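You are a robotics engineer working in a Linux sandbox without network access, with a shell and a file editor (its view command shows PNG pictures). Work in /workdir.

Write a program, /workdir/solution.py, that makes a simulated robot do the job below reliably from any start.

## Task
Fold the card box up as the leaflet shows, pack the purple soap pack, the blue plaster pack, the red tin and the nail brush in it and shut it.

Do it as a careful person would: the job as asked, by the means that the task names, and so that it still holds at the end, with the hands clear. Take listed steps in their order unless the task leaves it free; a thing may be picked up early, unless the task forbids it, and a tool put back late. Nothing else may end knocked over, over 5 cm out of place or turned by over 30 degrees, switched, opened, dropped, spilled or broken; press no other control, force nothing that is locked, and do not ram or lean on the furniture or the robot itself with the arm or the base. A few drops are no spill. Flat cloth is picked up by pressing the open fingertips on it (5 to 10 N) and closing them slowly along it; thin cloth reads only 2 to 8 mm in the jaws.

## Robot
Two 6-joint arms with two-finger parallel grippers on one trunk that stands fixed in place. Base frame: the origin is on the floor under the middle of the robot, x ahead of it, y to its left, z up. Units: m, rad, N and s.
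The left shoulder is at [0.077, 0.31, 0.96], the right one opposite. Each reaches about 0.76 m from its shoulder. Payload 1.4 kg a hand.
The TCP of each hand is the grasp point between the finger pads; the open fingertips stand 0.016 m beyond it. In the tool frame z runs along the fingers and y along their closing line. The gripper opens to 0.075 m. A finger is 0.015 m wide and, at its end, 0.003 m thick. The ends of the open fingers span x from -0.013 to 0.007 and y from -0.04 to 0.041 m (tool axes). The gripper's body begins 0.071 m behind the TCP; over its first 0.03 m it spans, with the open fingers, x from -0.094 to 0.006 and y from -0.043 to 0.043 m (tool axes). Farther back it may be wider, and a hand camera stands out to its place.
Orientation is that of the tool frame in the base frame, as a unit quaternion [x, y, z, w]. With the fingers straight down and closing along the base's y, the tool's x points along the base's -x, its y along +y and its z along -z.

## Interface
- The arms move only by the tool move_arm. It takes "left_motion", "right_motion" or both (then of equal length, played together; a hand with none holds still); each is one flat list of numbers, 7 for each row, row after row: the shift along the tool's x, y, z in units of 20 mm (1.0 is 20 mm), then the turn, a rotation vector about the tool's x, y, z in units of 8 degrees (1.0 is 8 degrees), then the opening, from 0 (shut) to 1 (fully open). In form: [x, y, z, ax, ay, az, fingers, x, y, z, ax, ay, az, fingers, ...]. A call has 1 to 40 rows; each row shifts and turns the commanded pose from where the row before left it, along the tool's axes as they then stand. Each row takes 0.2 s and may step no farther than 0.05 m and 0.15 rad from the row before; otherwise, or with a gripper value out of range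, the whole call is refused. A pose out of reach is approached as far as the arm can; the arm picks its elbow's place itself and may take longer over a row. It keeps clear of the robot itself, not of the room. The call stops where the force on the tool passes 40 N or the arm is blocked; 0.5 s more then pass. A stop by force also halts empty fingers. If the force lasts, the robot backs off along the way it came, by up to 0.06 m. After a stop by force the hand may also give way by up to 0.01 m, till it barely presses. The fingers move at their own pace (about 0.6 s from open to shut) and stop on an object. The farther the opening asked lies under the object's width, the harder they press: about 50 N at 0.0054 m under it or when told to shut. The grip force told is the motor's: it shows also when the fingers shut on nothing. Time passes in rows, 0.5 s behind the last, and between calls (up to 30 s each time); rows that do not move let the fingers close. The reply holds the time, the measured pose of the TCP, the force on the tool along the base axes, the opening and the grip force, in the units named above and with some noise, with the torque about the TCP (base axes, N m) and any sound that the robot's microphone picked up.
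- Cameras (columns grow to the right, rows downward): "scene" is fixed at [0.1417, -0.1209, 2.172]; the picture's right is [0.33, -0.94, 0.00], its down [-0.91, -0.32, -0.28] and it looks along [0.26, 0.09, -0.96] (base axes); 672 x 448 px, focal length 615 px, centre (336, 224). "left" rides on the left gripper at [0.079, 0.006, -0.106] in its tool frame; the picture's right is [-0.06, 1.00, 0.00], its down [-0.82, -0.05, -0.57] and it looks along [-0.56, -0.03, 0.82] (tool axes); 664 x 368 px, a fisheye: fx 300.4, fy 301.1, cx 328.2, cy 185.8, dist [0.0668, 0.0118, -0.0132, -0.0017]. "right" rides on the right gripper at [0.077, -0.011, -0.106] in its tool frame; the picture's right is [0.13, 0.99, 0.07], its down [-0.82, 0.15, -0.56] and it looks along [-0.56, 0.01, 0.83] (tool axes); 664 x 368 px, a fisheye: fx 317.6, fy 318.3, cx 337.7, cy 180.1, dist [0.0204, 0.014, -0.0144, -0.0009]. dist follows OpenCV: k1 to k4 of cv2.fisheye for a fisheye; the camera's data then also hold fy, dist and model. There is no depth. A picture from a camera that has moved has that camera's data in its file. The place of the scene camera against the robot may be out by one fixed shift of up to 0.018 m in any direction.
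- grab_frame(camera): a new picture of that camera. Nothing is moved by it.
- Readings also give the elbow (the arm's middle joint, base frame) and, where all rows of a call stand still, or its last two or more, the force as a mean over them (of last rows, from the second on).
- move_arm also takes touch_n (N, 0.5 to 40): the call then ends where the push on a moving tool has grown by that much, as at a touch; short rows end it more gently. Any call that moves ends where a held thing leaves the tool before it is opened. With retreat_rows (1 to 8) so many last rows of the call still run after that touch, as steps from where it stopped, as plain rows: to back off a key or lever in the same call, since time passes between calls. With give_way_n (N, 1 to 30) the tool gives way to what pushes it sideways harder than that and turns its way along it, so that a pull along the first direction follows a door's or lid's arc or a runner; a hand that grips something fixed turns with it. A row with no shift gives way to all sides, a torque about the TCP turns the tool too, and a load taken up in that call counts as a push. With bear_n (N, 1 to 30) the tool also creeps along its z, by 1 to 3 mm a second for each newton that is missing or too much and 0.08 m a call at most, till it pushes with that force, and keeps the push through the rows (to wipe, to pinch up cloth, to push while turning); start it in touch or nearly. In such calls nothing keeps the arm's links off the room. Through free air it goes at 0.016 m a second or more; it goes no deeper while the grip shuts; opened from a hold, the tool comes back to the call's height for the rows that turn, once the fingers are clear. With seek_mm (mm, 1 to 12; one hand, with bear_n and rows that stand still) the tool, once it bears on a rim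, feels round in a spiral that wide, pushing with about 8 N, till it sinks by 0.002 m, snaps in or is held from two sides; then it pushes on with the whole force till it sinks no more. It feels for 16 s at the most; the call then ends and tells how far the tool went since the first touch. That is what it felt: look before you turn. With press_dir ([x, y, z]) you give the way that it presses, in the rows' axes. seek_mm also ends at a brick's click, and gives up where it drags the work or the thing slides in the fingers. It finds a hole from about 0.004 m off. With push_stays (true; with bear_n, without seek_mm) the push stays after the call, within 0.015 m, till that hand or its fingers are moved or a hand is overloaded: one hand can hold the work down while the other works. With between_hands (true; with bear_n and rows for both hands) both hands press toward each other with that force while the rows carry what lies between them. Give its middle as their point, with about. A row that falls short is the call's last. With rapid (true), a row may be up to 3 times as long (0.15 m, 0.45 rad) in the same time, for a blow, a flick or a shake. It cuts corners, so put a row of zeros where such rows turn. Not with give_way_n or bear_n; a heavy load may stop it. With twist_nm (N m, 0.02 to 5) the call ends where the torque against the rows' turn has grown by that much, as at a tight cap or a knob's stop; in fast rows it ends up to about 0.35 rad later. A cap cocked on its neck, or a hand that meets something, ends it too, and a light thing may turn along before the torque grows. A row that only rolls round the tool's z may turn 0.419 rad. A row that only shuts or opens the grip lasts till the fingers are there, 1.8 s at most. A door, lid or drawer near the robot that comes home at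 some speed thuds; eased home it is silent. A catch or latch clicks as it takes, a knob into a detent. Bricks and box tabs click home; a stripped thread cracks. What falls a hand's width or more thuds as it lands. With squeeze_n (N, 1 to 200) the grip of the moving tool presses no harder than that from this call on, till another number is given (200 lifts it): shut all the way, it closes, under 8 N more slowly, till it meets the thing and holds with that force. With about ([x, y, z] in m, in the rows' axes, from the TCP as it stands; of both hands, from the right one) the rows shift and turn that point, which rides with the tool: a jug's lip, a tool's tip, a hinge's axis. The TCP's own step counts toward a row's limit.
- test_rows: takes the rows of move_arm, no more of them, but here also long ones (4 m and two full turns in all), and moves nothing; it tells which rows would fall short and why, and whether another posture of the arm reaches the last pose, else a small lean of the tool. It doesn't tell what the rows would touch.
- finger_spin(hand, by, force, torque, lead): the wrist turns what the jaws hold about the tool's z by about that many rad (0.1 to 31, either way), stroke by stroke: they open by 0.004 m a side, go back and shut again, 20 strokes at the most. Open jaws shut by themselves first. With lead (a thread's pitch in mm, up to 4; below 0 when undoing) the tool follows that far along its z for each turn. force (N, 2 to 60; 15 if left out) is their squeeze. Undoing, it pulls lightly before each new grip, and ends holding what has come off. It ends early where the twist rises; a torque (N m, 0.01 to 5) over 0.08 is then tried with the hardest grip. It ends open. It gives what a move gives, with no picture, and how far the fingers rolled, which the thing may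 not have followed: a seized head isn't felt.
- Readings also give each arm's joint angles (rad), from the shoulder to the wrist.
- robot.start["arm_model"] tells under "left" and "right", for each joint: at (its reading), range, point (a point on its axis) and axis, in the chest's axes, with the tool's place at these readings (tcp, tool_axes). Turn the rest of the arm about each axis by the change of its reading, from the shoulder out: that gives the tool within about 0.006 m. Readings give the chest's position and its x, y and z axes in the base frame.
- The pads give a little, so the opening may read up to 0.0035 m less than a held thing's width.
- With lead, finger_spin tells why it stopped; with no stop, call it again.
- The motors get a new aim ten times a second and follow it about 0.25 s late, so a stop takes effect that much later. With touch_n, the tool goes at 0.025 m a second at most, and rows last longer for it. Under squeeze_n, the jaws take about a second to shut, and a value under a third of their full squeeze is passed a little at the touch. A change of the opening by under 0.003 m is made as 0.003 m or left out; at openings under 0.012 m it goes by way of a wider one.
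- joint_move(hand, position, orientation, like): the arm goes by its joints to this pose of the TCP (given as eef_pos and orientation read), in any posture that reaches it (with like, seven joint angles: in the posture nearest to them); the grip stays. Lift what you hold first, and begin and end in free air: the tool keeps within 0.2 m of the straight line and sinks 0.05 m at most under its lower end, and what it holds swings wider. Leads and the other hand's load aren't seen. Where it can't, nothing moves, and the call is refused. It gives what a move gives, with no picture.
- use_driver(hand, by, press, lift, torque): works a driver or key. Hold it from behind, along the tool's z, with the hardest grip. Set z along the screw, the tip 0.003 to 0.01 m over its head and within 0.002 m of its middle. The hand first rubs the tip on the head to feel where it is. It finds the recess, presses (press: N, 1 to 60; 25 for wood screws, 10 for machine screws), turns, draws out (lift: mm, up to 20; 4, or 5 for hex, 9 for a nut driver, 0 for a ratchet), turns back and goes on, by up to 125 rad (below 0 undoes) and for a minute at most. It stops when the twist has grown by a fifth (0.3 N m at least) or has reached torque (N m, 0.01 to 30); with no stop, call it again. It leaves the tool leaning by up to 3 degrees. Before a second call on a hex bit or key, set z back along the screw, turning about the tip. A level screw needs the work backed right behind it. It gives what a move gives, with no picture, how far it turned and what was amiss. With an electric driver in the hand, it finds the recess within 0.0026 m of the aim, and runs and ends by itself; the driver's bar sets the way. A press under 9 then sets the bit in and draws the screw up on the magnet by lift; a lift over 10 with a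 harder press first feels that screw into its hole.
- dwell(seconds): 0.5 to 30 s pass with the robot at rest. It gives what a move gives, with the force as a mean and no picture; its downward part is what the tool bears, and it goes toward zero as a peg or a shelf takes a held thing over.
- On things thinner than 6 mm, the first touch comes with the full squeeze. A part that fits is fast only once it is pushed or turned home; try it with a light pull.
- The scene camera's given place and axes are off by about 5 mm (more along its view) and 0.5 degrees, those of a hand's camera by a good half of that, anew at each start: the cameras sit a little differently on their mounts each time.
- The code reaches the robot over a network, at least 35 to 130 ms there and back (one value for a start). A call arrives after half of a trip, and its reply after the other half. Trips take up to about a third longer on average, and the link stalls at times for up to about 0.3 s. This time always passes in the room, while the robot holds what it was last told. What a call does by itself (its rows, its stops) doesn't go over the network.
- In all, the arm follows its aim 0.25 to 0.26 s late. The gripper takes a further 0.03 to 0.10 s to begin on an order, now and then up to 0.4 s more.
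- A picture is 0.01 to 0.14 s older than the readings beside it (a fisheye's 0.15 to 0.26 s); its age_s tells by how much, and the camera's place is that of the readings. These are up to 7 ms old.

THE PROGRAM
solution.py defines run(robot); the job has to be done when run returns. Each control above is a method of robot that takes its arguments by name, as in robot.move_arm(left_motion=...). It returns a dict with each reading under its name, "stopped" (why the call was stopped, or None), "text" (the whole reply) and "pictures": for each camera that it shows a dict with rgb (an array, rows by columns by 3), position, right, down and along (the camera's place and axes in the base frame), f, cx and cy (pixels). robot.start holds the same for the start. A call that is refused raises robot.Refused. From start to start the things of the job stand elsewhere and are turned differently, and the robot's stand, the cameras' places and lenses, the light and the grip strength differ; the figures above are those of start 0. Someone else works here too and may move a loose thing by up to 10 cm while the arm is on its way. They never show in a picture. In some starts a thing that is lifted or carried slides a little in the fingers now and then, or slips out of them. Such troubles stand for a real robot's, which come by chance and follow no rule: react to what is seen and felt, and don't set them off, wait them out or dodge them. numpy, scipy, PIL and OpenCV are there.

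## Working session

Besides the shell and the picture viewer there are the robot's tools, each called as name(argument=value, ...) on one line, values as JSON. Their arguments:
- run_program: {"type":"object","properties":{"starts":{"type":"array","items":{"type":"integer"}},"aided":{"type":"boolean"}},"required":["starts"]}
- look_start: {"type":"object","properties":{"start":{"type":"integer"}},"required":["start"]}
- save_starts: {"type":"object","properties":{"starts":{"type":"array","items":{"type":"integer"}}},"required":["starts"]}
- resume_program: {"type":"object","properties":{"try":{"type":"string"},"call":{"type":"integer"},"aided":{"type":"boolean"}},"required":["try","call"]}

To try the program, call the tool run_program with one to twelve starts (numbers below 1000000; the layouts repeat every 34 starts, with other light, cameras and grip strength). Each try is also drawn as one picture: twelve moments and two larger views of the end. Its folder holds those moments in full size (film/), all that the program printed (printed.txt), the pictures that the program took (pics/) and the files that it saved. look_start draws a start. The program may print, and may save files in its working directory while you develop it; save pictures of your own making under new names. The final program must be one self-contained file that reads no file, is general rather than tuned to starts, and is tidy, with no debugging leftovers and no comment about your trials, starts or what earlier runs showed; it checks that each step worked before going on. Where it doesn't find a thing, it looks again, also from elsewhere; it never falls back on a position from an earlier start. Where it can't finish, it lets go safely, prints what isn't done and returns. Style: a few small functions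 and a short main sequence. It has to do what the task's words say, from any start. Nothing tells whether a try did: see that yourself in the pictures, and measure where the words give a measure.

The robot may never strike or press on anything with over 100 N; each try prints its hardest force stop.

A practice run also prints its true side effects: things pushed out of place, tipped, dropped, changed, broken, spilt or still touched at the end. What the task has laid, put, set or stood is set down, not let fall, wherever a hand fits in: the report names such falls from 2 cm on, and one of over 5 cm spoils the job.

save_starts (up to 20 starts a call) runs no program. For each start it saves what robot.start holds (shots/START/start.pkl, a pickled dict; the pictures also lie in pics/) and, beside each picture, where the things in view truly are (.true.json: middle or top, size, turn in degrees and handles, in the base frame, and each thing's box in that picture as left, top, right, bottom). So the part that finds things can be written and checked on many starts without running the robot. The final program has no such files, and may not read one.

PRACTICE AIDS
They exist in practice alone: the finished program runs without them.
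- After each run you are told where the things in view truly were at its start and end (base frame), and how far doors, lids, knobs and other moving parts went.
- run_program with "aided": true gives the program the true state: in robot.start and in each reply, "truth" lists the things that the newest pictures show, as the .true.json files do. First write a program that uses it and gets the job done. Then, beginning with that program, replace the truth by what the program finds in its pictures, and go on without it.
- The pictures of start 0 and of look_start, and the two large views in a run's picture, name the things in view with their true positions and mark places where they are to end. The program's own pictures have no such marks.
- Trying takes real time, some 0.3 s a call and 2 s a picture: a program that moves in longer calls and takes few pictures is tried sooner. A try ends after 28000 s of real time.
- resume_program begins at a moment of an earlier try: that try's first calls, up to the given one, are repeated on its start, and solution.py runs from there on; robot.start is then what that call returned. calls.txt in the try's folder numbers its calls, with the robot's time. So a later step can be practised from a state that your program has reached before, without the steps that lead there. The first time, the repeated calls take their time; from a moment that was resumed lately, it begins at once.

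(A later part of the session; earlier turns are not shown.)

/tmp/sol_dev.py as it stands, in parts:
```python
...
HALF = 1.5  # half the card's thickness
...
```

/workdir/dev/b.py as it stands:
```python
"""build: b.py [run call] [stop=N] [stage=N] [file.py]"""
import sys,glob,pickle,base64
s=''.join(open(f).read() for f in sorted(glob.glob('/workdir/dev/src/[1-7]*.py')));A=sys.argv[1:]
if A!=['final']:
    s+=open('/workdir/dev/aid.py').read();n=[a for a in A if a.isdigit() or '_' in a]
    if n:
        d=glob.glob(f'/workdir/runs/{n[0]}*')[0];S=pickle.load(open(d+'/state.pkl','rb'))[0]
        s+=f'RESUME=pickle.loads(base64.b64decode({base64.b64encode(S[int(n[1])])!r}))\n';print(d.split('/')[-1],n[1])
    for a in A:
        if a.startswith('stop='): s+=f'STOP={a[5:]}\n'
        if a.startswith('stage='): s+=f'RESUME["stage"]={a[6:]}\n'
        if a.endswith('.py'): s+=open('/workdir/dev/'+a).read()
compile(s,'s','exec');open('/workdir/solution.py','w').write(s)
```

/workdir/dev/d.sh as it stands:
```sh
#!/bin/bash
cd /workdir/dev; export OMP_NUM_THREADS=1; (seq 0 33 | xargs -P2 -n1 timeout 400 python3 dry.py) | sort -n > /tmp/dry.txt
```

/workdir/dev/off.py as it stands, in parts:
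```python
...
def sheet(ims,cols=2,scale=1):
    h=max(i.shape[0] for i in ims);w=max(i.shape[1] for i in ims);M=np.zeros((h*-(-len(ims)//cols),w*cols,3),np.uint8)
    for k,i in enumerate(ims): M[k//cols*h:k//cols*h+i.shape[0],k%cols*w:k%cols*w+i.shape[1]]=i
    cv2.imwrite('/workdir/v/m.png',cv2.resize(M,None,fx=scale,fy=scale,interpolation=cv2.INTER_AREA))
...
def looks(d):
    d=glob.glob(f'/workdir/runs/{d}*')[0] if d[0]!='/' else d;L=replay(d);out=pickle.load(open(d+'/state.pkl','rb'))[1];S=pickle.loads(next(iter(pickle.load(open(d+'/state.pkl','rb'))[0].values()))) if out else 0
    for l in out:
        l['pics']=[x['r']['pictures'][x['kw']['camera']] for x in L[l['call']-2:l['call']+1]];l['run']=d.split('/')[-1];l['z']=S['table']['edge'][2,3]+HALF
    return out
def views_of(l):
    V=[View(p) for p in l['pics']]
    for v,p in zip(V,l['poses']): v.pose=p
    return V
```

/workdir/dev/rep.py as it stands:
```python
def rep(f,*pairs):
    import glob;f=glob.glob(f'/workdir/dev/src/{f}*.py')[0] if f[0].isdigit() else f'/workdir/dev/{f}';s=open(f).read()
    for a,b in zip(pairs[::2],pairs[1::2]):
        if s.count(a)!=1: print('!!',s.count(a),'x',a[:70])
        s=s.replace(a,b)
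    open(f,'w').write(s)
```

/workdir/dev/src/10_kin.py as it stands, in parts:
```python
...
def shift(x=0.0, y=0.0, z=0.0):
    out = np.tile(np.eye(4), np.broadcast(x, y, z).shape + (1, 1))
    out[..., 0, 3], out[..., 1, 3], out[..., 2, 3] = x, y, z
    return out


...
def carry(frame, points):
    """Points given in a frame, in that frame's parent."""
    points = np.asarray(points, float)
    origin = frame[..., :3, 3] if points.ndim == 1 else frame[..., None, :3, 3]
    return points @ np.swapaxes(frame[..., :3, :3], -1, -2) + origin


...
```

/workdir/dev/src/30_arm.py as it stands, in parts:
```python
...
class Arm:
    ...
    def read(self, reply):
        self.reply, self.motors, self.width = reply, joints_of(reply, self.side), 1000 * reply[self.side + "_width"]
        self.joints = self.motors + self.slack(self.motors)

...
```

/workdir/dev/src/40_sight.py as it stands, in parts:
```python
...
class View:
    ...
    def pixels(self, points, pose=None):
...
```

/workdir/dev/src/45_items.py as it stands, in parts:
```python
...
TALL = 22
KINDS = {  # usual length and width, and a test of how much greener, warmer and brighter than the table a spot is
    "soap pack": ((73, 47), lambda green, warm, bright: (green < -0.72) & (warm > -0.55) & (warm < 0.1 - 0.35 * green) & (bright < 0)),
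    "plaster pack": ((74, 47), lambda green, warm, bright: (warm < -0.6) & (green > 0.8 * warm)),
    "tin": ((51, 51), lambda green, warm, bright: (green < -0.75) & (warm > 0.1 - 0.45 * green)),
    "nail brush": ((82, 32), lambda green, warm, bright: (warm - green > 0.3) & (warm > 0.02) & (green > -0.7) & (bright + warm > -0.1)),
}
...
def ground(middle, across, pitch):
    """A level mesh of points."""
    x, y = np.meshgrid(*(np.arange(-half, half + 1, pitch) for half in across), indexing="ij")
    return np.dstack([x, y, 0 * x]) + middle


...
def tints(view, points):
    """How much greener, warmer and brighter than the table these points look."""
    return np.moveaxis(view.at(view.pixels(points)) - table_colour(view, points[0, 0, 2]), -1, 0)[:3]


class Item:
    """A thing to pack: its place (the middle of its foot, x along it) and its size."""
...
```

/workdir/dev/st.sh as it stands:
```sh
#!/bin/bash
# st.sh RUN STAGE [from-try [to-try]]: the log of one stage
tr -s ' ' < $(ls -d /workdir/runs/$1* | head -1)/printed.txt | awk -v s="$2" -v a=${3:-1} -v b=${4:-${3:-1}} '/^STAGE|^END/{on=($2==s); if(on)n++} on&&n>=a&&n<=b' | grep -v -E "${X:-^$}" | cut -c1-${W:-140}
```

```bash
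cd /workdir/dev; cat dry.py | head -40; cat > /tmp/a.py <<'E'
exec(open('/workdir/dev/off.py').read())
ims=[]
for run,no in (('090_start103',815),('090_start104',694),('090_start110',837)):
    l=next(l for l in looks(run) if l['no']>no)
    for v in views_of(l):
        P=carry(l['p1'],ground((0,0,15),(130,110),.6));px=v.pixels(P)
        ims.append(cv2.remap(v.lens['rgb'][...,::-1],px.astype(np.float32),None,cv2.INTER_LINEAR).transpose(1,0,2))
sheet(ims,3,.8)
E
./py /tmp/a.py
```

```text
"""kinematic dry run of the whole job on layouts; look is a no-op"""
exec(open("/workdir/dev/off.py").read())
import traceback
class Mock:
    class Refused(Exception): pass
    def __init__(s,n):
        s.start=shot(n)[0];s.T={h:tip_of(s.start,h)@inverse(TIP) for h in SIDE};s.r=dict(s.start);s.r['text']='';s.sq=200;s.t=0;s.calls=0;s.w={h:.075 for h in SIDE}
    def move_arm(s,**kw):
        s.r=dict(s.r);s.sq=kw.get('squeeze_n',s.sq);s.calls+=1
        for h in SIDE:
            rows=np.reshape(kw.get(h+'_motion',[]),(-1,7));s.t+=.2*len(rows)+.3
            for row in rows:
                s.T[h]=s.T[h]@nudge(row[:3]*20,row[3:6]*8);s.r[h+'_width']=row[6]*.075 if row[6] else .0025 if s.sq>20 else (.047 if s.w[h]>.074 else .033) if s.sq==8 else .042
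                if row[6]: s.w[h]=row[6]*.075
            if kw and not len(rows): continue
            j=solve_joints(h,s.T[h]@TIP);g=SIDE[h];a=B.arms[h=='right']
            if kw and abs(j-a.goal).max()<25: j=a.goal-a.slack(a.goal)
            s.r[h+'_joint angles']=np.radians([-g*j[0],j[1],0,j[2]+90,j[3]+90,g*j[4]+90,g*j[5]]);s.r[h+'_eef_pos']=s.T[h][:3,3]/1e3;s.r[h+'_orientation']=Rotation.from_matrix(s.T[h][:3,:3]).as_quat()
        return s.r
    def dwell(s,seconds): s.t+=seconds;return s.r
    def joint_move(s,hand,position,orientation,**k): return s.r
OUT=[];VERB=os.environ.get('V')
def say(*a): OUT.append(' '.join(map(str,a)))
def short(n): return n if isinstance(n,str) else n.name[:4] if isinstance(n,Item) else n[0][0]+''.join('+-'[v<0] for v in n[1:])
def survey(b):
    global B;B=b;o=bench_of(N);b.place,b.table,b.items=o.place,o.table,o.items
    for it in b.items:
        if it.place is None: it.place=shift(400,-520,b.place[2,3]-1.5);it.size=np.array(it.size)
        it.last=it.place
    for a in b.arms: a.move(*(step(tip,JAW) for tip in a.tip(np.linspace(a.goal,TUCKED,16))))
    b.park()
def find_items(b,items):
    for it in items: it.place=it.last
LOOKS=0
def look(b,*a):
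    global LOOKS;LOOKS+=1
Bench.look=look;Item.measure=lambda *a:True
def wrapf(name,f):
    g=globals()[name]
    def h(*a,**k): return f(g,*a,**k)
```

View /workdir/v/m.png

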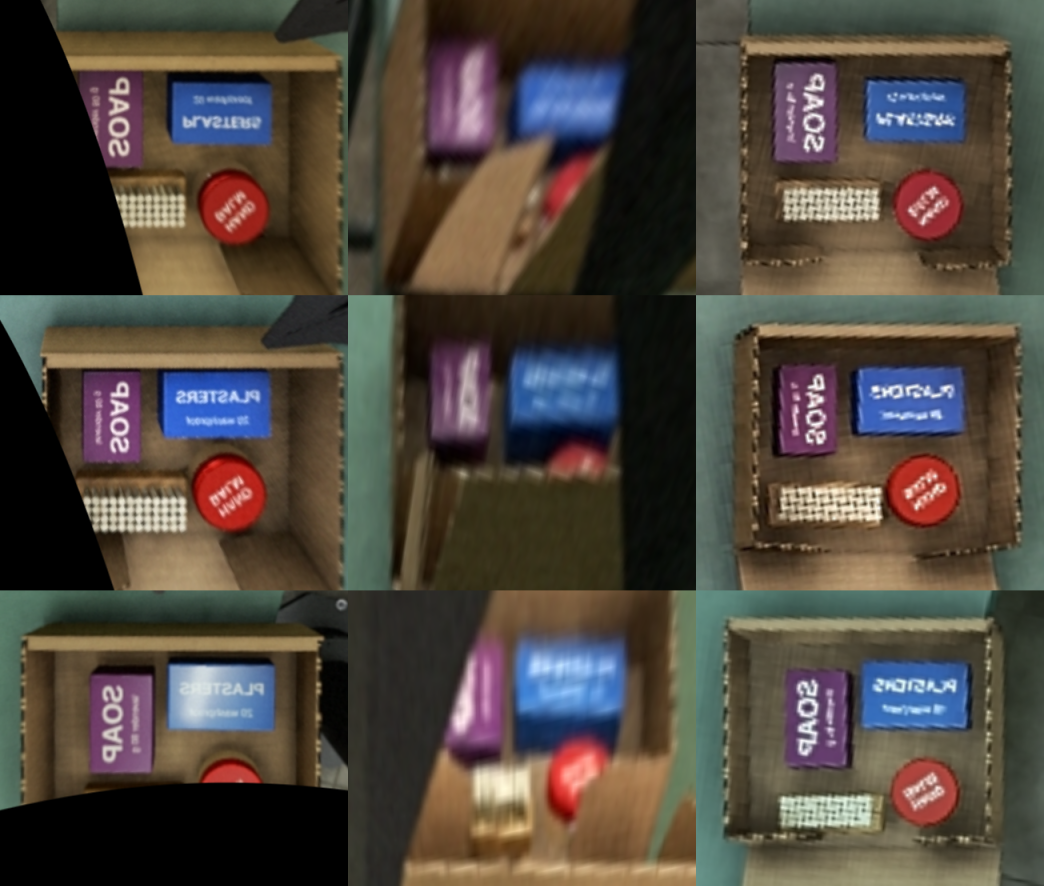

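```bash
cd /workdir/dev; cat > /tmp/ed.py <<'E'
import sys;sys.path.insert(0,'/workdir/dev')
from rep import rep
rep('45','''    @property
    def wide(self):''','''    def seek_in_box(self, view, place):
        """Whether it lies in the box at this place; there, the brush shows by its bright bristles."""
        points = carry(place, ground(TALL / 2 * Z, (90, 74), 2))
        green, warm, bright = tints(view, points)
        own = (bright > np.median(bright) + 0.4) & (warm < np.median(warm)) if self.name == "nail brush" else self.test(green, warm, bright)
        core = cv2.erode(cv2.dilate(np.uint8(own), np.ones((5, 5))), np.ones((15, 15)), borderValue=0) > 0
        if core.any():
            self.place, self.packed = shift(*points[core].mean(0) - TALL / 2 * Z), True
        return self.packed

    @property
    def wide(self):''')
rep('65','''        if not items:
            return
''','''        items = [item for item in items if not (bench.latched and item.seek_in_box(views[0], bench.place))]
        if not items:
            return
''')
E
./py /tmp/ed.py; sed -i 's/^Bench.look=look;/Bench.look=look;trimmed=lambda v,p,a:p;/; s/global LOOKS;LOOKS+=1/global LOOKS;LOOKS+=1;b.views=[0]/' dry.py; cat > /tmp/a.py <<'E'
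exec(open('/workdir/dev/off.py').read())
for run,no in (('090_start103',690),('090_start104',620),('090_start110',720)):
    o=''
    for l in looks(run):
        if no<l['no']<no+140: v=views_of(l)[2];o+=f" {l['no']}:"+''.join(n[0] for n in KINDS if Item(n).seek_in_box(v,l['p1']))
    print(o)
E
./py /tmp/a.py; ./py b.py; timeout 500 ./py dry.py 7; (nohup ./d.sh >/dev/null 2>&1 &)
```

```text
 692: 697:n 705: 710: 719: 724: 738:s 752:spn 759:spn 779:spn 792:spn 807:sptn 820:sptn 825:sptn
 627: 632:n 640: 645: 659:s 672:spn 686:sptn 700:sptn 705:sptn 717: 734:
 724: 729: 743:n 752: 757: 771:s 784:spn 795:spn 815:spn 829:spn 843:spn 848:spn
7 49s (nail) [raise s+>400,-120/2] (soap) [tip_o s->460,-60/10] [fold_ e++>420,-60/10] [fold_ e-->420,-30/2] !room roll_ inner 9 -7 -2 [tip_o back>420,-60/26] [twist flap>420,-60/2]
```

```bash
cd /workdir/dev; cat > /tmp/ed.py <<'E'
import sys;sys.path.insert(0,'/workdir/dev')
from rep import rep
rep('45','''        own = (bright > np.median(bright) + 0.4) & (warm < np.median(warm)) if self.name == "nail brush" else self.test(green, warm, bright)
''','''        pale = (bright > np.median(bright) + 0.4) & (warm < np.median(warm) - 0.15) & (warm > 0.1)
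        own = pale if self.name == "nail brush" else self.test(green, warm, bright)
''')
E
./py /tmp/ed.py; ./py /tmp/a.py; ./py b.py
```

```text
 692: 697: 705: 710: 719: 724: 738:s 752:sp 759:sp 779:sp 792:sp 807:spt 820:sptn 825:sptn
 627: 632:n 640: 645: 659:s 672:sp 686:spt 700:sptn 705:sptn 717: 734:
 724: 729: 743:n 752: 757: 771:s 784:sp 795:sp 815:sp 829:sp 843:spn 848:spn
```

run_program(starts=[102,109,126,112,114,117], aided=true)

```text
start 102: the program ran to its end; ended at 1418 s after 658 calls; force stops 0; side effects: none; picture: runs/091_start102/film.png
truly, at the start (base frame, m): card box middle [0.513, -0.048, 0.739], turned 149.0 degrees; purple soap pack middle [0.472, 0.4, 0.749], turned -174.0 degrees; card box inside top [0.512, -0.05, 0.74], turned 149.0 degrees; blue plaster pack middle [0.566, -0.459, 0.747], turned 21.0 degrees; red tin middle [0.585, -0.35, 0.748], turned 84.0 degrees; nail brush middle [0.613, 0.372, 0.749], turned 67.0 degrees; card box right side middle [0.408, 0.015, 0.739], turned to 0.0 degrees (shut 90.0, open 0.0); card box right front ear middle [0.463, 0.107, 0.739], turned to -0.0 degrees (shut 90.0, open 0.0); card box right back ear middle [0.354, -0.077, 0.739], turned to 0.0 degrees (shut 90.0, open 0.0); card box lid flap middle [0.356, -0.311, 0.739], turned to 0.0 degrees (shut 90.0, open 0.0); card box front wall middle [0.568, 0.044, 0.739], turned to -0.0 degrees (shut 90.0, open 0.0); card box wall top middle [0.583, 0.069, 0.739], turned to -0.0 degrees (shut 90.0, open 0.0); card box inner wall middle [0.597, 0.093, 0.739], turned to -0.0 degrees (shut 90.0, open 0.0); card box right lid wing middle [0.308, -0.173, 0.739], turned to 0.0 degrees (shut 90.0, open 0.0); card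 box back wall middle [0.458, -0.14, 0.739], turned to -0.0 degrees (shut 90.0, open 0.0); card box lid middle [0.406, -0.228, 0.739], turned to -0.0 degrees (shut 90.0, open 0.0)
truly, at the end (base frame, m): card box middle [0.412, 0.163, 0.739], turned -179.0 degrees; purple soap pack middle [0.449, 0.54, 0.749], turned 176.0 degrees; card box inside top [0.412, 0.161, 0.74], turned -179.0 degrees; blue plaster pack middle [0.566, -0.459, 0.747], turned 21.0 degrees; red tin middle [0.585, -0.35, 0.748], turned 84.0 degrees; nail brush middle [0.613, 0.372, 0.749], turned 67.0 degrees; card box inner wall middle [0.41, 0.27, 0.782], turned to 63.4 degrees (shut 90.0, open 0.0); card box wall top middle [0.41, 0.291, 0.764], turned to 55.5 degrees (shut 90.0, open 0.0); card box right front ear middle [0.341, 0.24, 0.766], turned to 87.8 degrees (shut 90.0, open 0.0); card box front wall middle [0.41, 0.267, 0.75], turned to 25.9 degrees (shut 90.0, open 0.0); card box left front ear middle [0.482, 0.251, 0.767], turned to 73.0 degrees (shut 90.0, open 0.0); card box right side middle [0.314, 0.161, 0.764], turned to 85.5 degrees (shut 90.0, open 0.0); card box left side middle [0.512, 0.165, 0.764], turned to 82.8 degrees (shut 90.0, open 0.0); card box lid flap middle [0.419, -0.144, 0.739], turned to 0.0 degrees (shut 90.0, open 0.0); card box right back ear middle [0.344, 0.082, 0.766], turned to 88.5 degrees (shut 90.0, open 0.0)
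truly, parts that move: card box right side turns from 90 (shut) to 0 (open) degrees: 0 at the start, 0 to 142.9 on the way, 85.5 at the end; card box right front ear turns from 90 (shut) to 0 (open) degrees: -0 at the start, -14.3 to 151.6 on the way, 87.8 at the end; card box right back ear turns from 90 (shut) to 0 (open) degrees: 0 at the start, -14.5 to 149.5 on the way, 88.5 at the end; card box lid flap turns from 90 (shut) to 0 (open) degrees: 0 at the start, 0 to 0 on the way, 0 at the end; card box front wall turns from 90 (shut) to 0 (open) degrees: -0 at the start, -0 to 90.5 on the way, 25.9 at the end; card box wall top turns from 90 (shut) to 0 (open) degrees: -0 at the start, -0 to 98 on the way, 55.5 at the end; card box inner wall turns from 90 (shut) to 0 (open) degrees: -0 at the start, -0 to 108.9 on the way, 63.4 at the end; card box right lid wing turns from 90 (shut) to 0 (open) degrees: 0 at the start, 0 to 1.4 on the way, 1.3 at the end

start 109: the program ran to its end; ended at 2169 s after 904 calls; force stops 1, the hardest at 40 N; side effects: none; picture: runs/091_start109/film.png
truly, at the start (base frame, m): card box middle [0.488, -0.238, 0.747], turned 12.0 degrees; purple soap pack middle [0.506, 0.19, 0.756], turned 163.0 degrees; card box inside top [0.487, -0.237, 0.748], turned 12.0 degrees; blue plaster pack middle [0.428, -0.565, 0.756], turned 23.0 degrees; red tin middle [0.623, 0.239, 0.755], turned -121.0 degrees; nail brush middle [0.425, -0.491, 0.757], turned 32.0 degrees; card box left front ear middle [0.39, -0.369, 0.747], turned to -0.0 degrees (shut 90.0, open 0.0); card box lid flap middle [0.425, 0.062, 0.747], turned to 0.0 degrees (shut 90.0, open 0.0); card box inner wall middle [0.521, -0.399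, 0.747], turned to -0.0 degrees (shut 90.0, open 0.0); card box left side middle [0.368, -0.264, 0.747], turned to 0.0 degrees (shut 90.0, open 0.0); card box wall top middle [0.516, -0.372, 0.747], turned to -0.0 degrees (shut 90.0, open 0.0); card box front wall middle [0.51, -0.343, 0.747], turned to -0.0 degrees (shut 90.0, open 0.0)
truly, at the end (base frame, m): card box wall top middle [0.403, -0.178, 0.799], turned to 80.7 degrees (shut 90.0, open 0.0); card box front wall middle [0.403, -0.181, 0.773], turned to 89.5 degrees (shut 90.0, open 0.0); card box inner wall middle [0.403, -0.174, 0.774], turned to 98.4 degrees (shut 90.0, open 0.0)
truly, parts that move: card box left front ear turns from 90 (shut) to 0 (open) degrees: -0 at the start, -29.4 to 143.3 on the way, 89.6 at the end; card box lid flap turns from 90 (shut) to 0 (open) degrees: 0 at the start, 0 to 105.9 on the way, 85 at the end; card box inner wall turns from 90 (shut) to 0 (open) degrees: -0 at the start, -0.1 to 109.1 on the way, 98.4 at the end; card box left side turns from 90 (shut) to 0 (open) degrees: 0 at the start, 0 to 147.1 on the way, 91 at the end; card box wall top turns from 90 (shut) to 0 (open) degrees: -0 at the start, -0 to 100.2 on the way, 80.7 at the end; card box front wall turns from 90 (shut) to 0 (open) degrees: -0 at the start, -0 to 89.9 on the way, 89.5 at the end; card box left lid wing turns from 90 (shut) to 0 (open) degrees: 0 at the start, 0 to 172 on the way, 103.2 at the end; card box left back ear turns from 90 (shut) to 0 (open) degrees: 0 at the start, -29.3 to 154 on the way, 91 at the end

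start 126: the program ran to its end; ended at 2279 s after 959 calls; force stops 0; side effects: none; picture: runs/091_start126/film.png
truly, at the start (base frame, m): card box middle [0.476, -0.07, 0.739], turned -14.0 degrees; purple soap pack middle [0.378, -0.401, 0.749], turned -57.0 degrees; card box inside top [0.477, -0.068, 0.741], turned -14.0 degrees; blue plaster pack middle [0.72, 0.234, 0.747], turned 165.0 degrees; red tin middle [0.374, -0.516, 0.747], turned -87.0 degrees; nail brush middle [0.675, 0.044, 0.749], turned 73.0 degrees; card box left lid wing middle [0.421, 0.164, 0.739], turned to 0.0 degrees (shut 90.0, open 0.0); card box lid flap middle [0.552, 0.227, 0.739], turned to 0.0 degrees (shut 90.0, open 0.0); card box inner wall middle [0.435, -0.229, 0.739], turned to -0.0 degrees (shut 90.0, open 0.0); card box left back ear middle [0.384, 0.064, 0.739], turned to 0.0 degrees (shut 90.0, open 0.0); card box lid middle [0.528, 0.133, 0.739], turned to 0.0 degrees (shut 90.0, open 0.0)
truly, at the end (base frame, m): card box inside top [0.443, -0.058, 0.741], turned 10.0 degrees; card box wall top middle [0.458, -0.137, 0.791], turned to 80.4 degrees (shut 90.0, open 0.0); card box front wall middle [0.458, -0.14, 0.765], turned to 89.5 degrees (shut 90.0, open 0.0); card box inner wall middle [0.457, -0.134, 0.766], turned to 98.6 degrees (shut 90.0, open 0.0)
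truly, parts that move: card box left lid wing turns from 90 (shut) to 0 (open) degrees: 0 at the start, 0 to 154.2 on the way, 92.4 at the end; card box lid flap turns from 90 (shut) to 0 (open) degrees: 0 at the start, 0 to 114 on the way, 85.2 at the end; card box inner wall turns from 90 (shut) to 0 (open) degrees: -0 at the start, -0.1 to 109.1 on the way, 98.6 at the end; card box left back ear turns from 90 (shut) to 0 (open) degrees: 0 at the start, -27.9 to 153.5 on the way, 91.2 at the end; card box lid turns from 90 (shut) to 0 (open) degrees: 0 at the start, -1.3 to 94.6 on the way, 94.6 at the end; card box back wall turns from 90 (shut) to 0 (open) degrees: -0 at the start, -1.6 to 90.5 on the way, 87.8 at the end; card box left side turns from 90 (shut) to 0 (open) degrees: 0 at the start, 0 to 146.6 on the way, 91.4 at the end; card box left front ear turns from 90 (shut) to 0 (open) degrees: -0 at the start, -27.9 to 149.4 on the way, 89.6 at the end

start 112: the program ran to its end; ended at 1567 s after 658 calls; force stops 0; side effects: none; picture: runs/091_start112/film.png
truly, at the start (base frame, m): card box middle [0.409, -0.084, 0.747], turned -14.0 degrees; purple soap pack middle [0.583, -0.408, 0.758], turned -152.0 degrees; card box inside top [0.409, -0.082, 0.749], turned -14.0 degrees; blue plaster pack middle [0.674, 0.03, 0.755], turned -112.0 degrees; red tin middle [0.41, -0.442, 0.755], turned 3.0 degrees; nail brush middle [0.627, 0.281, 0.758], turned -150.0 degrees; card box wall top middle [0.377, -0.216, 0.747], turned to -0.0 degrees (shut 90.0, open 0.0); card box front wall middle [0.384, -0.188, 0.747], turned to -0.0 degrees (shut 90.0, open 0.0); card box inner wall middle [0.37, -0.243, 0.747], turned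 to -0.0 degrees (shut 90.0, open 0.0); card box left front ear middle [0.265, -0.159, 0.747], turned to -0.0 degrees (shut 90.0, open 0.0); card box left side middle [0.29, -0.055, 0.747], turned to 0.0 degrees (shut 90.0, open 0.0); card box right front ear middle [0.502, -0.217, 0.747], turned to -0.0 degrees (shut 90.0, open 0.0); card box right side middle [0.528, -0.112, 0.747], turned to 0.0 degrees (shut 90.0, open 0.0); card box back wall middle [0.434, 0.021, 0.747], turned to -0.0 degrees (shut 90.0, open 0.0); card box left back ear middle [0.316, 0.049, 0.747], turned to 0.0 degrees (shut 90.0, open 0.0); card box left lid wing middle [0.351, 0.149, 0.747], turned to 0.0 degrees (shut 90.0, open 0.0)
truly, at the end (base frame, m): card box middle [0.429, -0.058, 0.747], turned 1.0 degrees; purple soap pack middle [0.583, -0.408, 0.758], turned -152.0 degrees; card box inside top [0.429, -0.056, 0.749], turned 1.0 degrees; blue plaster pack middle [0.674, 0.03, 0.755], turned -112.0 degrees; red tin middle [0.41, -0.442, 0.755], turned 3.0 degrees; nail brush middle [0.536, 0.456, 0.758], turned 179.0 degrees; card box lid flap middle [0.423, 0.196, 0.877], turned to 59.3 degrees (shut 90.0, open 0.0); card box left lid wing middle [0.337, 0.122, 0.834], turned to 103.5 degrees (shut 90.0, open 0.0); card box lid middle [0.424, 0.132, 0.816], turned to -0.5 degrees (shut 90.0, open 0.0); card box wall top middle [0.43, -0.136, 0.799], turned to 80.8 degrees (shut 90.0, open 0.0); card box front wall middle [0.43, -0.14, 0.773], turned to 89.5 degrees (shut 90.0, open 0.0); card box inner wall middle [0.43, -0.132, 0.774], turned to 98.3 degrees (shut 90.0, open 0.0)
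truly, parts that move: card box wall top turns from 90 (shut) to 0 (open) degrees: -0 at the start, -0 to 97.5 on the way, 80.8 at the end; card box front wall turns from 90 (shut) to 0 (open) degrees: -0 at the start, -0 to 90 on the way, 89.5 at the end; card box inner wall turns from 90 (shut) to 0 (open) degrees: -0 at the start, -0 to 108.9 on the way, 98.3 at the end; card box left front ear turns from 90 (shut) to 0 (open) degrees: -0 at the start, -28.8 to 138.9 on the way, 89.6 at the end; card box left side turns from 90 (shut) to 0 (open) degrees: 0 at the start, 0 to 147 on the way, 91.4 at the end; card box right front ear turns from 90 (shut) to 0 (open) degrees: -0 at the start, -6.7 to 140.2 on the way, 89.6 at the end; card box right side turns from 90 (shut) to 0 (open) degrees: 0 at the start, 0 to 139.3 on the way, 88.7 at the end; card box back wall turns from 90 (shut) to 0 (open) degrees: -0 at the start, -1.7 to 79 on the way, 32.5 at the end

start 114: the program ran to its end; ended at 1988 s after 824 calls; force stops 0; side effects: none; picture: runs/091_start114/film.png
truly, at the start (base frame, m): card box middle [0.482, -0.022, 0.751], turned -22.0 degrees; purple soap pack middle [0.351, 0.288, 0.76], turned 83.0 degrees; card box inside top [0.483, -0.02, 0.752], turned -22.0 degrees; blue plaster pack middle [0.608, 0.457, 0.76], turned -112.0 degrees; red tin middle [0.572, -0.389, 0.759], turned -2.0 degrees; nail brush middle [0.669, -0.258, 0.76], turned 11.0 degrees; card box left back ear middle [0.409, 0.123, 0.751], turned to 0.0 degrees (shut 90.0, open 0.0); card box left side middle [0.369, 0.024, 0.751], turned to 0.0 degrees (shut 90.0, open 0.0); card box left lid wing middle [0.458, 0.217, 0.751], turned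 to 0.0 degrees (shut 90.0, open 0.0); card box left front ear middle [0.329, -0.076, 0.751], turned to -0.0 degrees (shut 90.0, open 0.0); card box back wall middle [0.523, 0.077, 0.751], turned to -0.0 degrees (shut 90.0, open 0.0); card box lid middle [0.561, 0.172, 0.751], turned to 0.0 degrees (shut 90.0, open 0.0); card box front wall middle [0.442, -0.122, 0.751], turned to -0.0 degrees (shut 90.0, open 0.0); card box inner wall middle [0.421, -0.175, 0.751], turned to -0.0 degrees (shut 90.0, open 0.0); card box wall top middle [0.431, -0.148, 0.751], turned to -0.0 degrees (shut 90.0, open 0.0); card box lid flap middle [0.597, 0.262, 0.751], turned to 0.0 degrees (shut 90.0, open 0.0)
truly, at the end (base frame, m): card box inside top [0.447, -0.044, 0.752], turned -8.0 degrees; card box wall top middle [0.436, -0.124, 0.803], turned to 81.0 degrees (shut 90.0, open 0.0); card box front wall middle [0.436, -0.127, 0.777], turned to 89.5 degrees (shut 90.0, open 0.0); card box inner wall middle [0.437, -0.12, 0.778], turned to 98.1 degrees (shut 90.0, open 0.0); card box lid flap middle [0.437, -0.115, 0.774], turned to 85.0 degrees (shut 90.0, open 0.0)
truly, parts that move: card box left back ear turns from 90 (shut) to 0 (open) degrees: 0 at the start, -26.7 to 154.5 on the way, 89.5 at the end; card box left side turns from 90 (shut) to 0 (open) degrees: 0 at the start, 0 to 145.7 on the way, 91.2 at the end; card box left lid wing turns from 90 (shut) to 0 (open) degrees: 0 at the start, 0 to 159.4 on the way, 95.6 at the end; card box left front ear turns from 90 (shut) to 0 (open) degrees: -0 at the start, -26.7 to 147.4 on the way, 89.6 at the end; card box back wall turns from 90 (shut) to 0 (open) degrees: -0 at the start, -1.7 to 90.5 on the way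, 87.7 at the end; card box lid turns from 90 (shut) to 0 (open) degrees: 0 at the start, -1.8 to 94.7 on the way, 94.7 at the end; card box front wall turns from 90 (shut) to 0 (open) degrees: -0 at the start, -0 to 89.9 on the way, 89.5 at the end; card box inner wall turns from 90 (shut) to 0 (open) degrees: -0 at the start, -0.8 to 108.9 on the way, 98.1 at the end

start 117: the program ran to its end; ended at 1893 s after 800 calls; force stops 0; side effects: none; picture: runs/091_start117/film.png
truly, at the start (base frame, m): card box middle [0.482, 0.024, 0.75], turned -161.0 degrees; purple soap pack middle [0.363, 0.341, 0.76], turned 131.0 degrees; card box inside top [0.482, 0.022, 0.752], turned -161.0 degrees; blue plaster pack middle [0.527, 0.372, 0.759], turned -44.0 degrees; red tin middle [0.345, -0.339, 0.758], turned -50.0 degrees; nail brush middle [0.691, -0.351, 0.761], turned -134.0 degrees; card box right back ear middle [0.402, -0.117, 0.75], turned to 0.0 degrees (shut 90.0, open 0.0); card box right side middle [0.366, -0.017, 0.75], turned to 0.0 degrees (shut 90.0, open 0.0); card box right front ear middle [0.331, 0.085, 0.75], turned to -0.0 degrees (shut 90.0, open 0.0); card box right lid wing middle [0.446, -0.214, 0.75], turned to 0.0 degrees (shut 90.0, open 0.0); card box inner wall middle [0.427, 0.179, 0.75], turned to -0.0 degrees (shut 90.0, open 0.0); card box wall top middle [0.437, 0.152, 0.75], turned to -0.0 degrees (shut 90.0, open 0.0); card box front wall middle [0.446, 0.125, 0.75], turned to -0.0 degrees (shut 90.0, open 0.0); card box back wall middle [0.517, -0.078, 0.75], turned to -0.0 degrees (shut 90.0, open 0.0); card box lid middle [0.551, -0.174, 0.75], turned to 0.0 degrees (shut 90.0, open 0.0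); card box left front ear middle [0.561, 0.165, 0.75], turned to -0.0 degrees (shut 90.0, open 0.0)
truly, at the end (base frame, m): card box middle [0.427, 0.043, 0.75], turned 171.0 degrees; card box inside top [0.426, 0.041, 0.752], turned 171.0 degrees; card box wall top middle [0.439, 0.12, 0.802], turned to 80.8 degrees (shut 90.0, open 0.0); card box front wall middle [0.44, 0.123, 0.776], turned to 89.5 degrees (shut 90.0, open 0.0); card box inner wall middle [0.439, 0.116, 0.777], turned to 98.3 degrees (shut 90.0, open 0.0)
truly, parts that move: card box right back ear turns from 90 (shut) to 0 (open) degrees: 0 at the start, -27.8 to 154 on the way, 90.1 at the end; card box right side turns from 90 (shut) to 0 (open) degrees: 0 at the start, 0 to 147.9 on the way, 91.2 at the end; card box right front ear turns from 90 (shut) to 0 (open) degrees: -0 at the start, -27.8 to 138 on the way, 89.6 at the end; card box right lid wing turns from 90 (shut) to 0 (open) degrees: 0 at the start, 0 to 172 on the way, 103 at the end; card box inner wall turns from 90 (shut) to 0 (open) degrees: -0 at the start, -0.4 to 108.8 on the way, 98.3 at the end; card box wall top turns from 90 (shut) to 0 (open) degrees: -0 at the start, -0 to 94.6 on the way, 80.8 at the end; card box front wall turns from 90 (shut) to 0 (open) degrees: -0 at the start, -0 to 89.9 on the way, 89.5 at the end; card box back wall turns from 90 (shut) to 0 (open) degrees: -0 at the start, -1.8 to 90.5 on the way, 87.7 at the end
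```

```bash
cd /workdir/dev; ./py sum.py; grep -E "CRASH|FAIL|not|no " /tmp/dry.txt | cut -c1-400; wc -l /tmp/dry.txt
```

```text
== 091_start109
 2#184asa <#276 stopped in row 6 (right hand): the force on the tool passed its limit at 40 N (the re> !stopped in row 6 (right hand): the force on the tool passed ! AGAIN(raise_side s+=2)#286 3#333s [#359 1,2/-0.0 s+=82(111) 1s] 4#375 6#406sa 7#457 8#480 9#503s 12#540 13#558 14#574 15#625s 16#657 18#680sT(0,1,2) 19#717 20#743s 21#796 22#823 23#837 24#851 25#865
END t2168 #904 box=410,-100/-5 fr=90 ri=81 in=98 ba=88 li=95 fl=85 s+=89 w+=103 e++=91 e+-=90 s-=91 w-=103 e-+=91 e--=90
== 091_start126
 2#93a !the plaster pack isn't where it was! AGAIN(raise_side )#120asa AGAIN(raise_side )#161s !the fingers lost the card's edge! AGAIN(raise_side s+=11)#230 3#279s [#305 0,-2/-0.1 s+=83(112) 1s] 4#321 6#352s 7#389 8#412s 9#449s 12#486 13#504 14#520 15#574s 16#606 18#629sT(1,0,2) 19#666 20#693 21#717a !the plaster pack isn't where it was! AGAIN(pack )#729a AGAIN(pack )#756a AGAIN(pack )#783a AGAIN(pack )#810a AGAIN(pack )#837a 22#879 23#893 24#907 25#920
END t2279 #959 box=444,-60/10 fr=90 ri=80 in=99 ba=88 li=95 fl=85 s+=89 w+=103 e++=91 e+-=90 s-=91 w-=92 e-+=91 e--=90
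== 091_start117
 2#93sa !the tin is not in the hand! AGAIN(raise_side )#124s 3#217s [#243 1,-1/0.2 s-=84(112) 1s] 4#259 6#290s 7#327 8#350s 9#388s 12#425s 13#459 14#475 15#524s 16#556 17#579T(-1,-1,-1) 18#602s 19#639 20#666 21#693a 22#720 23#733 24#747 25#760
END t1893 #800 box=427,43/171 fr=90 ri=81 in=98 ba=88 li=95 fl=85 s+=91 w+=103 e++=90 e+-=90 s-=89 w-=98 e-+=90 e--=90
== 091_start102
 2#93s 3#184s <#206 right hand : row 20 (row 20: would meet the other arm; short by 0.038 m)> [#211 -2,0/-0.4 s-=83(112) 1s] 4#227 6#258 7#281s [#300 -8,0/-0.2 1s] 8#318s 9#356T(-7,-11,2) 12#379 13#399 14#415s <#462 left hand : row 3 (row 3: would meet the other arm; short by 0.033 m)> [#497 -1,3/0.1 ri=51(56) in=64(58) e+-=82(88) e--=76(90) 5s] AGAIN(roll_front in=58)#497 <#525 left hand : row 4 (row 4: would meet the other arm; short by 0.009 m)> <#539 left hand : row 1 (row 1: can't take that pose from this posture; short by 0.0 m)> <#554 left hand : row 1 (row 1: would meet the other arm; short by 0.007 m)> <#555 heard: thud> [#563 31,259/-67.0 fr=87(53) s+=8(86) e+-=76(88) s-=82(87) 5s] AGAIN(roll_front in=62)#563s [#568 -21,194/-67.2 fr=85(53) s+=8(86) e+-=76(88) 1s] !the box has moved! [#575 -12,53/-91.5 fr=86(53) ri=44(53) s+=7(86) e++=0(89) s-=72(87] AGAIN(roll_front in=62)#575a !the soap pack isn't where it was! [#587 -21,-21/-90.1 fr=94(53) ri=33(53) s+=98(86) w+=107(1) e++=0(] AGAIN(roll_front in=62)#587as [#620 -24,-25/-89.8 fr=97(37) ri=39(53) s+=98(86) w+=107(1) e++=0(] !the jaws missed the card! [#629 -24,-11/-90.1 fr=95(29) ri=35(55) w+=107(1) e++=0(88) e+-=10] AGAIN(roll_front in=63)#629s [#643 -26,-12/-90.1 fr=96(27) ri=35(56) w+=107(1) e++=0(88) e+-=10] AGAIN(roll_front in=64)#643s [#657 -26,-10/-90.2 fr=97(26) ri=37(56) s+=80(86) w+=107(1) e++=0(] AGAIN(roll_front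 in=63)#657 !could not lock the front wall!
END t1418 #657 box=412,163/-179 fr=26 ri=56 in=63 s+=86 w+=1 e++=88 e+-=88 s-=83 e-+=91 e--=73
== 091_start114
 2#93sa 3#201sa [#241 0,0/0.2 s+=82(111) 1s] 4#257 6#289s 7#326s 8#364 9#387s 12#424 13#442 14#458 15#515s 16#547 18#570sT(0,2,2) 19#607 20#634s 21#685 22#711 23#726 24#741 !the nail brush is not in the hand! AGAIN(pack )#757 25#785
END t1988 #824 box=447,-46/-8 fr=90 ri=81 in=98 ba=88 li=95 fl=85 s+=89 w+=103 e++=90 e+-=90 s-=91 w-=96 e-+=90 e--=90
== 091_start112
 2#93a 3#170s [#196 -2,-2/-0.0 s+=84(112) 1s] 4#212 6#244s 7#281 8#304 9#327 12#351 13#369 14#385 15#437s 16#469s 17#506s 18#543T(1,0,2) 19#566 20#592 21#617T(-1,1,0)a !no hand gets there! AGAIN(pack )#634a AGAIN(pack )#638a AGAIN(pack )#642a AGAIN(pack )#646a AGAIN(pack )#650a AGAIN(pack )#654a AGAIN(pack )#658 !could not pack the soap pack!
END t1567 #658 box=429,-58/1 fr=90 ri=81 in=98 ba=32 fl=59 s+=89 w+=104 e++=90 e+-=90 s-=91 w-=104 e-+=91 e--=90
26 100s (nail) [tip_o s->460,-90/10] FAIL tip_o s- ['set_down', 'move', 'move', 'together'] out of the left hand's reach
29 33s [raise s+>400,-90/-6] (plas) [tip_o s->480,-90/26] !room tip_o s- 45 -30 -6 [fold_ e++>420,-60/10] [fold_ e-+>440,-60/18] [fold_ e-->460,-60/-6] !room roll_ inner 10 -11 -9 [tip_o back>440,-60/26] [twist flap>440,-60/2] [flatt w->420,-60/-14] FAIL pack soap ['h', '_as', 'set_aside', 'set_down'] no hand can carry the nail brush
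34 /tmp/dry.txt
```

```bash
cd /workdir/dev; X='withdraw|fr~' W=120 ./st.sh 091_start126 21 1 7 | cut -c1-110 | sed 's/ fr=.*//' | tail -n +2 | head -62; X='withdraw|fr~' W=120 ./st.sh 091_start126 2 1 2 | head -32;  X='withdraw|fr~' W=120 ./st.sh 091_start112 21 | tail -3
```

```text
 ASIDE plas 726,228/166
 look #722 moved 0,0/0 z742.9 err 0,-2/0.2 1s
pack the soap pack: the plaster pack isn't where it was
STAGE 21 pack soap t1752 #729 box=440,-64/11
 ASIDE plas 728,230/165
 look #749 moved 0,-1/0 z743.0 err 0,-3/0.2 1s
pack the soap pack: the plaster pack isn't where it was
STAGE 21 pack soap t1805 #756 box=440,-64/11
 ASIDE plas 727,230/166
 look #776 moved 0,0/0 z743.0 err 0,-3/0.2 1s
pack the soap pack: the plaster pack isn't where it was
STAGE 21 pack soap t1859 #783 box=440,-64/11
 ASIDE plas 727,229/166
 look #803 moved 0,0/0 z743.0 err 0,-3/0.1 e++=86(91) 1s
pack the soap pack: the plaster pack isn't where it was
STAGE 21 pack soap t1912 #810 box=440,-64/11
 ASIDE plas 728,230/165
 look #830 moved 0,0/0 z743.1 err 0,-3/0.2 e++=86(91) 1s
pack the soap pack: the plaster pack isn't where it was
STAGE 21 pack soap t1967 #837 box=440,-64/11
 ASIDE plas 714,241/16
 look #857 moved 0,0/0 z743.0 err 0,-3/0.2 e++=86(91) 1s
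 set_down #859 |l 325,236,28 e-3,-3,-9 F1,0,-1 w74.9
 set_down #860 |l 324,238,8 e-3,-2,-2 F0,0,0 w74.9
 grip #861 plas=719,226,747/166 |l 324,235,5 e-3,-4,-5 F-1,1,1 w46.7
 set_down #862 plas=548,336,769/180t3 |l 176,375,25 e-4,-2,-5 F2,0,-3 w46.4
 set_down #863 plas=541,336,748/-179t1 |l 169,376,5 e-10,0,-7 F3,0,-4 w46.4
 grip #864 plas=541,337,747/-179 |l 170,380,5 e-9,4,-6 F2,0,-2 w55.5
 set_down #865 |l 178,377,72 e-1,1,-5 F0,0,-1 w55.5
 look #871 moved 1,1/-0 z742.6 err 1,-1/-0.1 e++=86(91) 1s
 set_down #873 |r -124,-319,34 e-1,0,1 F0,0,-1 w74.5
 set_down #874 |r -124,-319,7 e-2,0,1 F0,0,0 w74.5
 grip #875 soap=379,-401,749/-57 |r -124,-319,7 e-1,0,1 F0,0,0 w46.4
 set_down #876 soap=400,-95,820/100t1 |r -47,-24,77 e-3,1,-2 F0,0,-1 w46.4
 set_down #877 soap=398,-96,752/101t1 |r -48,-24,10 e-4,1,1 F1,0,-3 w46.4
 grip #878 soap=398,-96,752/101 |r -47,-23,7 e-3,2,-2 F1,0,-2 w55.1
 set_down #879 |r -45,-23,71 e-1,2,-2 F1,0,-1 w55.1
STAGE 2 raise_side s+ t193 #93 box=476,-70/-14
 ASIDE plas 716,241/17
 look #113 moved 0,2/0 z742.1 err 0,0/-0.0 1s
fold ('side', 1): the plaster pack isn't where it was
 look #120 moved -1,-1/-0 z743.2 err -1,-1/-0.3 1s
STAGE 2 raise_side s+ t241 #120 box=476,-70/-14
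 ASIDE nail 674,45/74
 look #140 moved 2,-2/-0 z741.7 err 1,-3/-0.2 1s
 set_down #142 |r 162,155,33 e-1,-3,-7 F-4,-4,5 w63.8
 set_down #143 |r 160,153,7 e-3,-5,-6 F-1,-1,2 w63.8
 grip #144 nail=677,48,749/59 |r 163,156,5 e-1,-2,-8 F-3,-3,3 w32.3
 set_down #145 nail=537,-464,789/1t5 |r 145,-368,51 e-2,0,0 F0,0,0 w30.8
 set_down #146 nail=533,-462,750/1t4 |r 141,-367,9 e-6,1,-2 F2,0,-3 w30.4
 grip #147 nail=534,-461,749/1 |r 141,-367,10 e-5,1,-1 F2,0,-2 w39.5
 set_down #148 |r 146,-368,76 e0,0,0 F-1,0,0 w39.5
 SLIDE 475,-69/-15 > 400,-90/2
 ASIDE plas 725,229/164
 look #154 moved -1,2/0 z742.1 err 0,0/0.2 1s
fold ('side', 1): the plaster pack isn't where it was
 look #161 moved -1,-1/-0 z743.3 err -1,-1/-0.2 1s
 look #630 moved -4,0/-0 z745.6 err -1,0/0.3 1s
 ASIDE plas 661,30/68
pack the soap pack: no hand gets there
```

```bash
cd /workdir/dev; cat > /tmp/a.py <<'E'
exec(open('/workdir/dev/off.py').read())
ims=[]
for l in looks('091_start126'):
    if l['no'] in (113,154,749,857):
        v=views_of(l)[0];it=Item('plaster pack');P=ground((727,229,l['z']-HALF),(75,75),1);t=tints(v,P)
        im=cv2.remap(v.lens['rgb'][...,::-1],v.pixels(P).astype(np.float32),None,cv2.INTER_LINEAR);m=np.uint8(it.test(*t))*255
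        ims.append(np.vstack([cv2.resize(v.lens['rgb'][...,::-1],(302,168)),np.hstack([im,np.dstack([m]*3)])]));print(t[:,75,55:100:10].T.round(2).tolist())
sheet(ims,4)
E
./py /tmp/a.py | sed 's/\(\.[0-9][0-9]\)[0-9]*/\1/g'
```

```text
[[-0.34, -0.56, -0.76], [-0.54, -1.05, -0.75], [-0.54, -1.12, -0.64], [-0.46, -1.09, -0.51], [-0.46, -1.17, -0.80]]
[[-0.5, -0.86, -0.10], [-0.51, -0.86, -0.20], [-0.54, -0.93, -0.43], [-0.52, -1.17, -0.85], [-0.44, -1.28, -1.0]]
[[-0.46, -0.75, -0.11], [-0.5, -0.79, -0.25], [-0.52, -0.98, -0.66], [-0.5, -1.15, -1.0], [-0.43, -1.26, -1.12]]
[[-0.49, -0.69, -0.68], [-0.44, -1.13, -0.30], [-0.40, -1.12, -0.25], [-0.55, -0.37, 0.11], [-0.40, -1.04, -0.25]]
```

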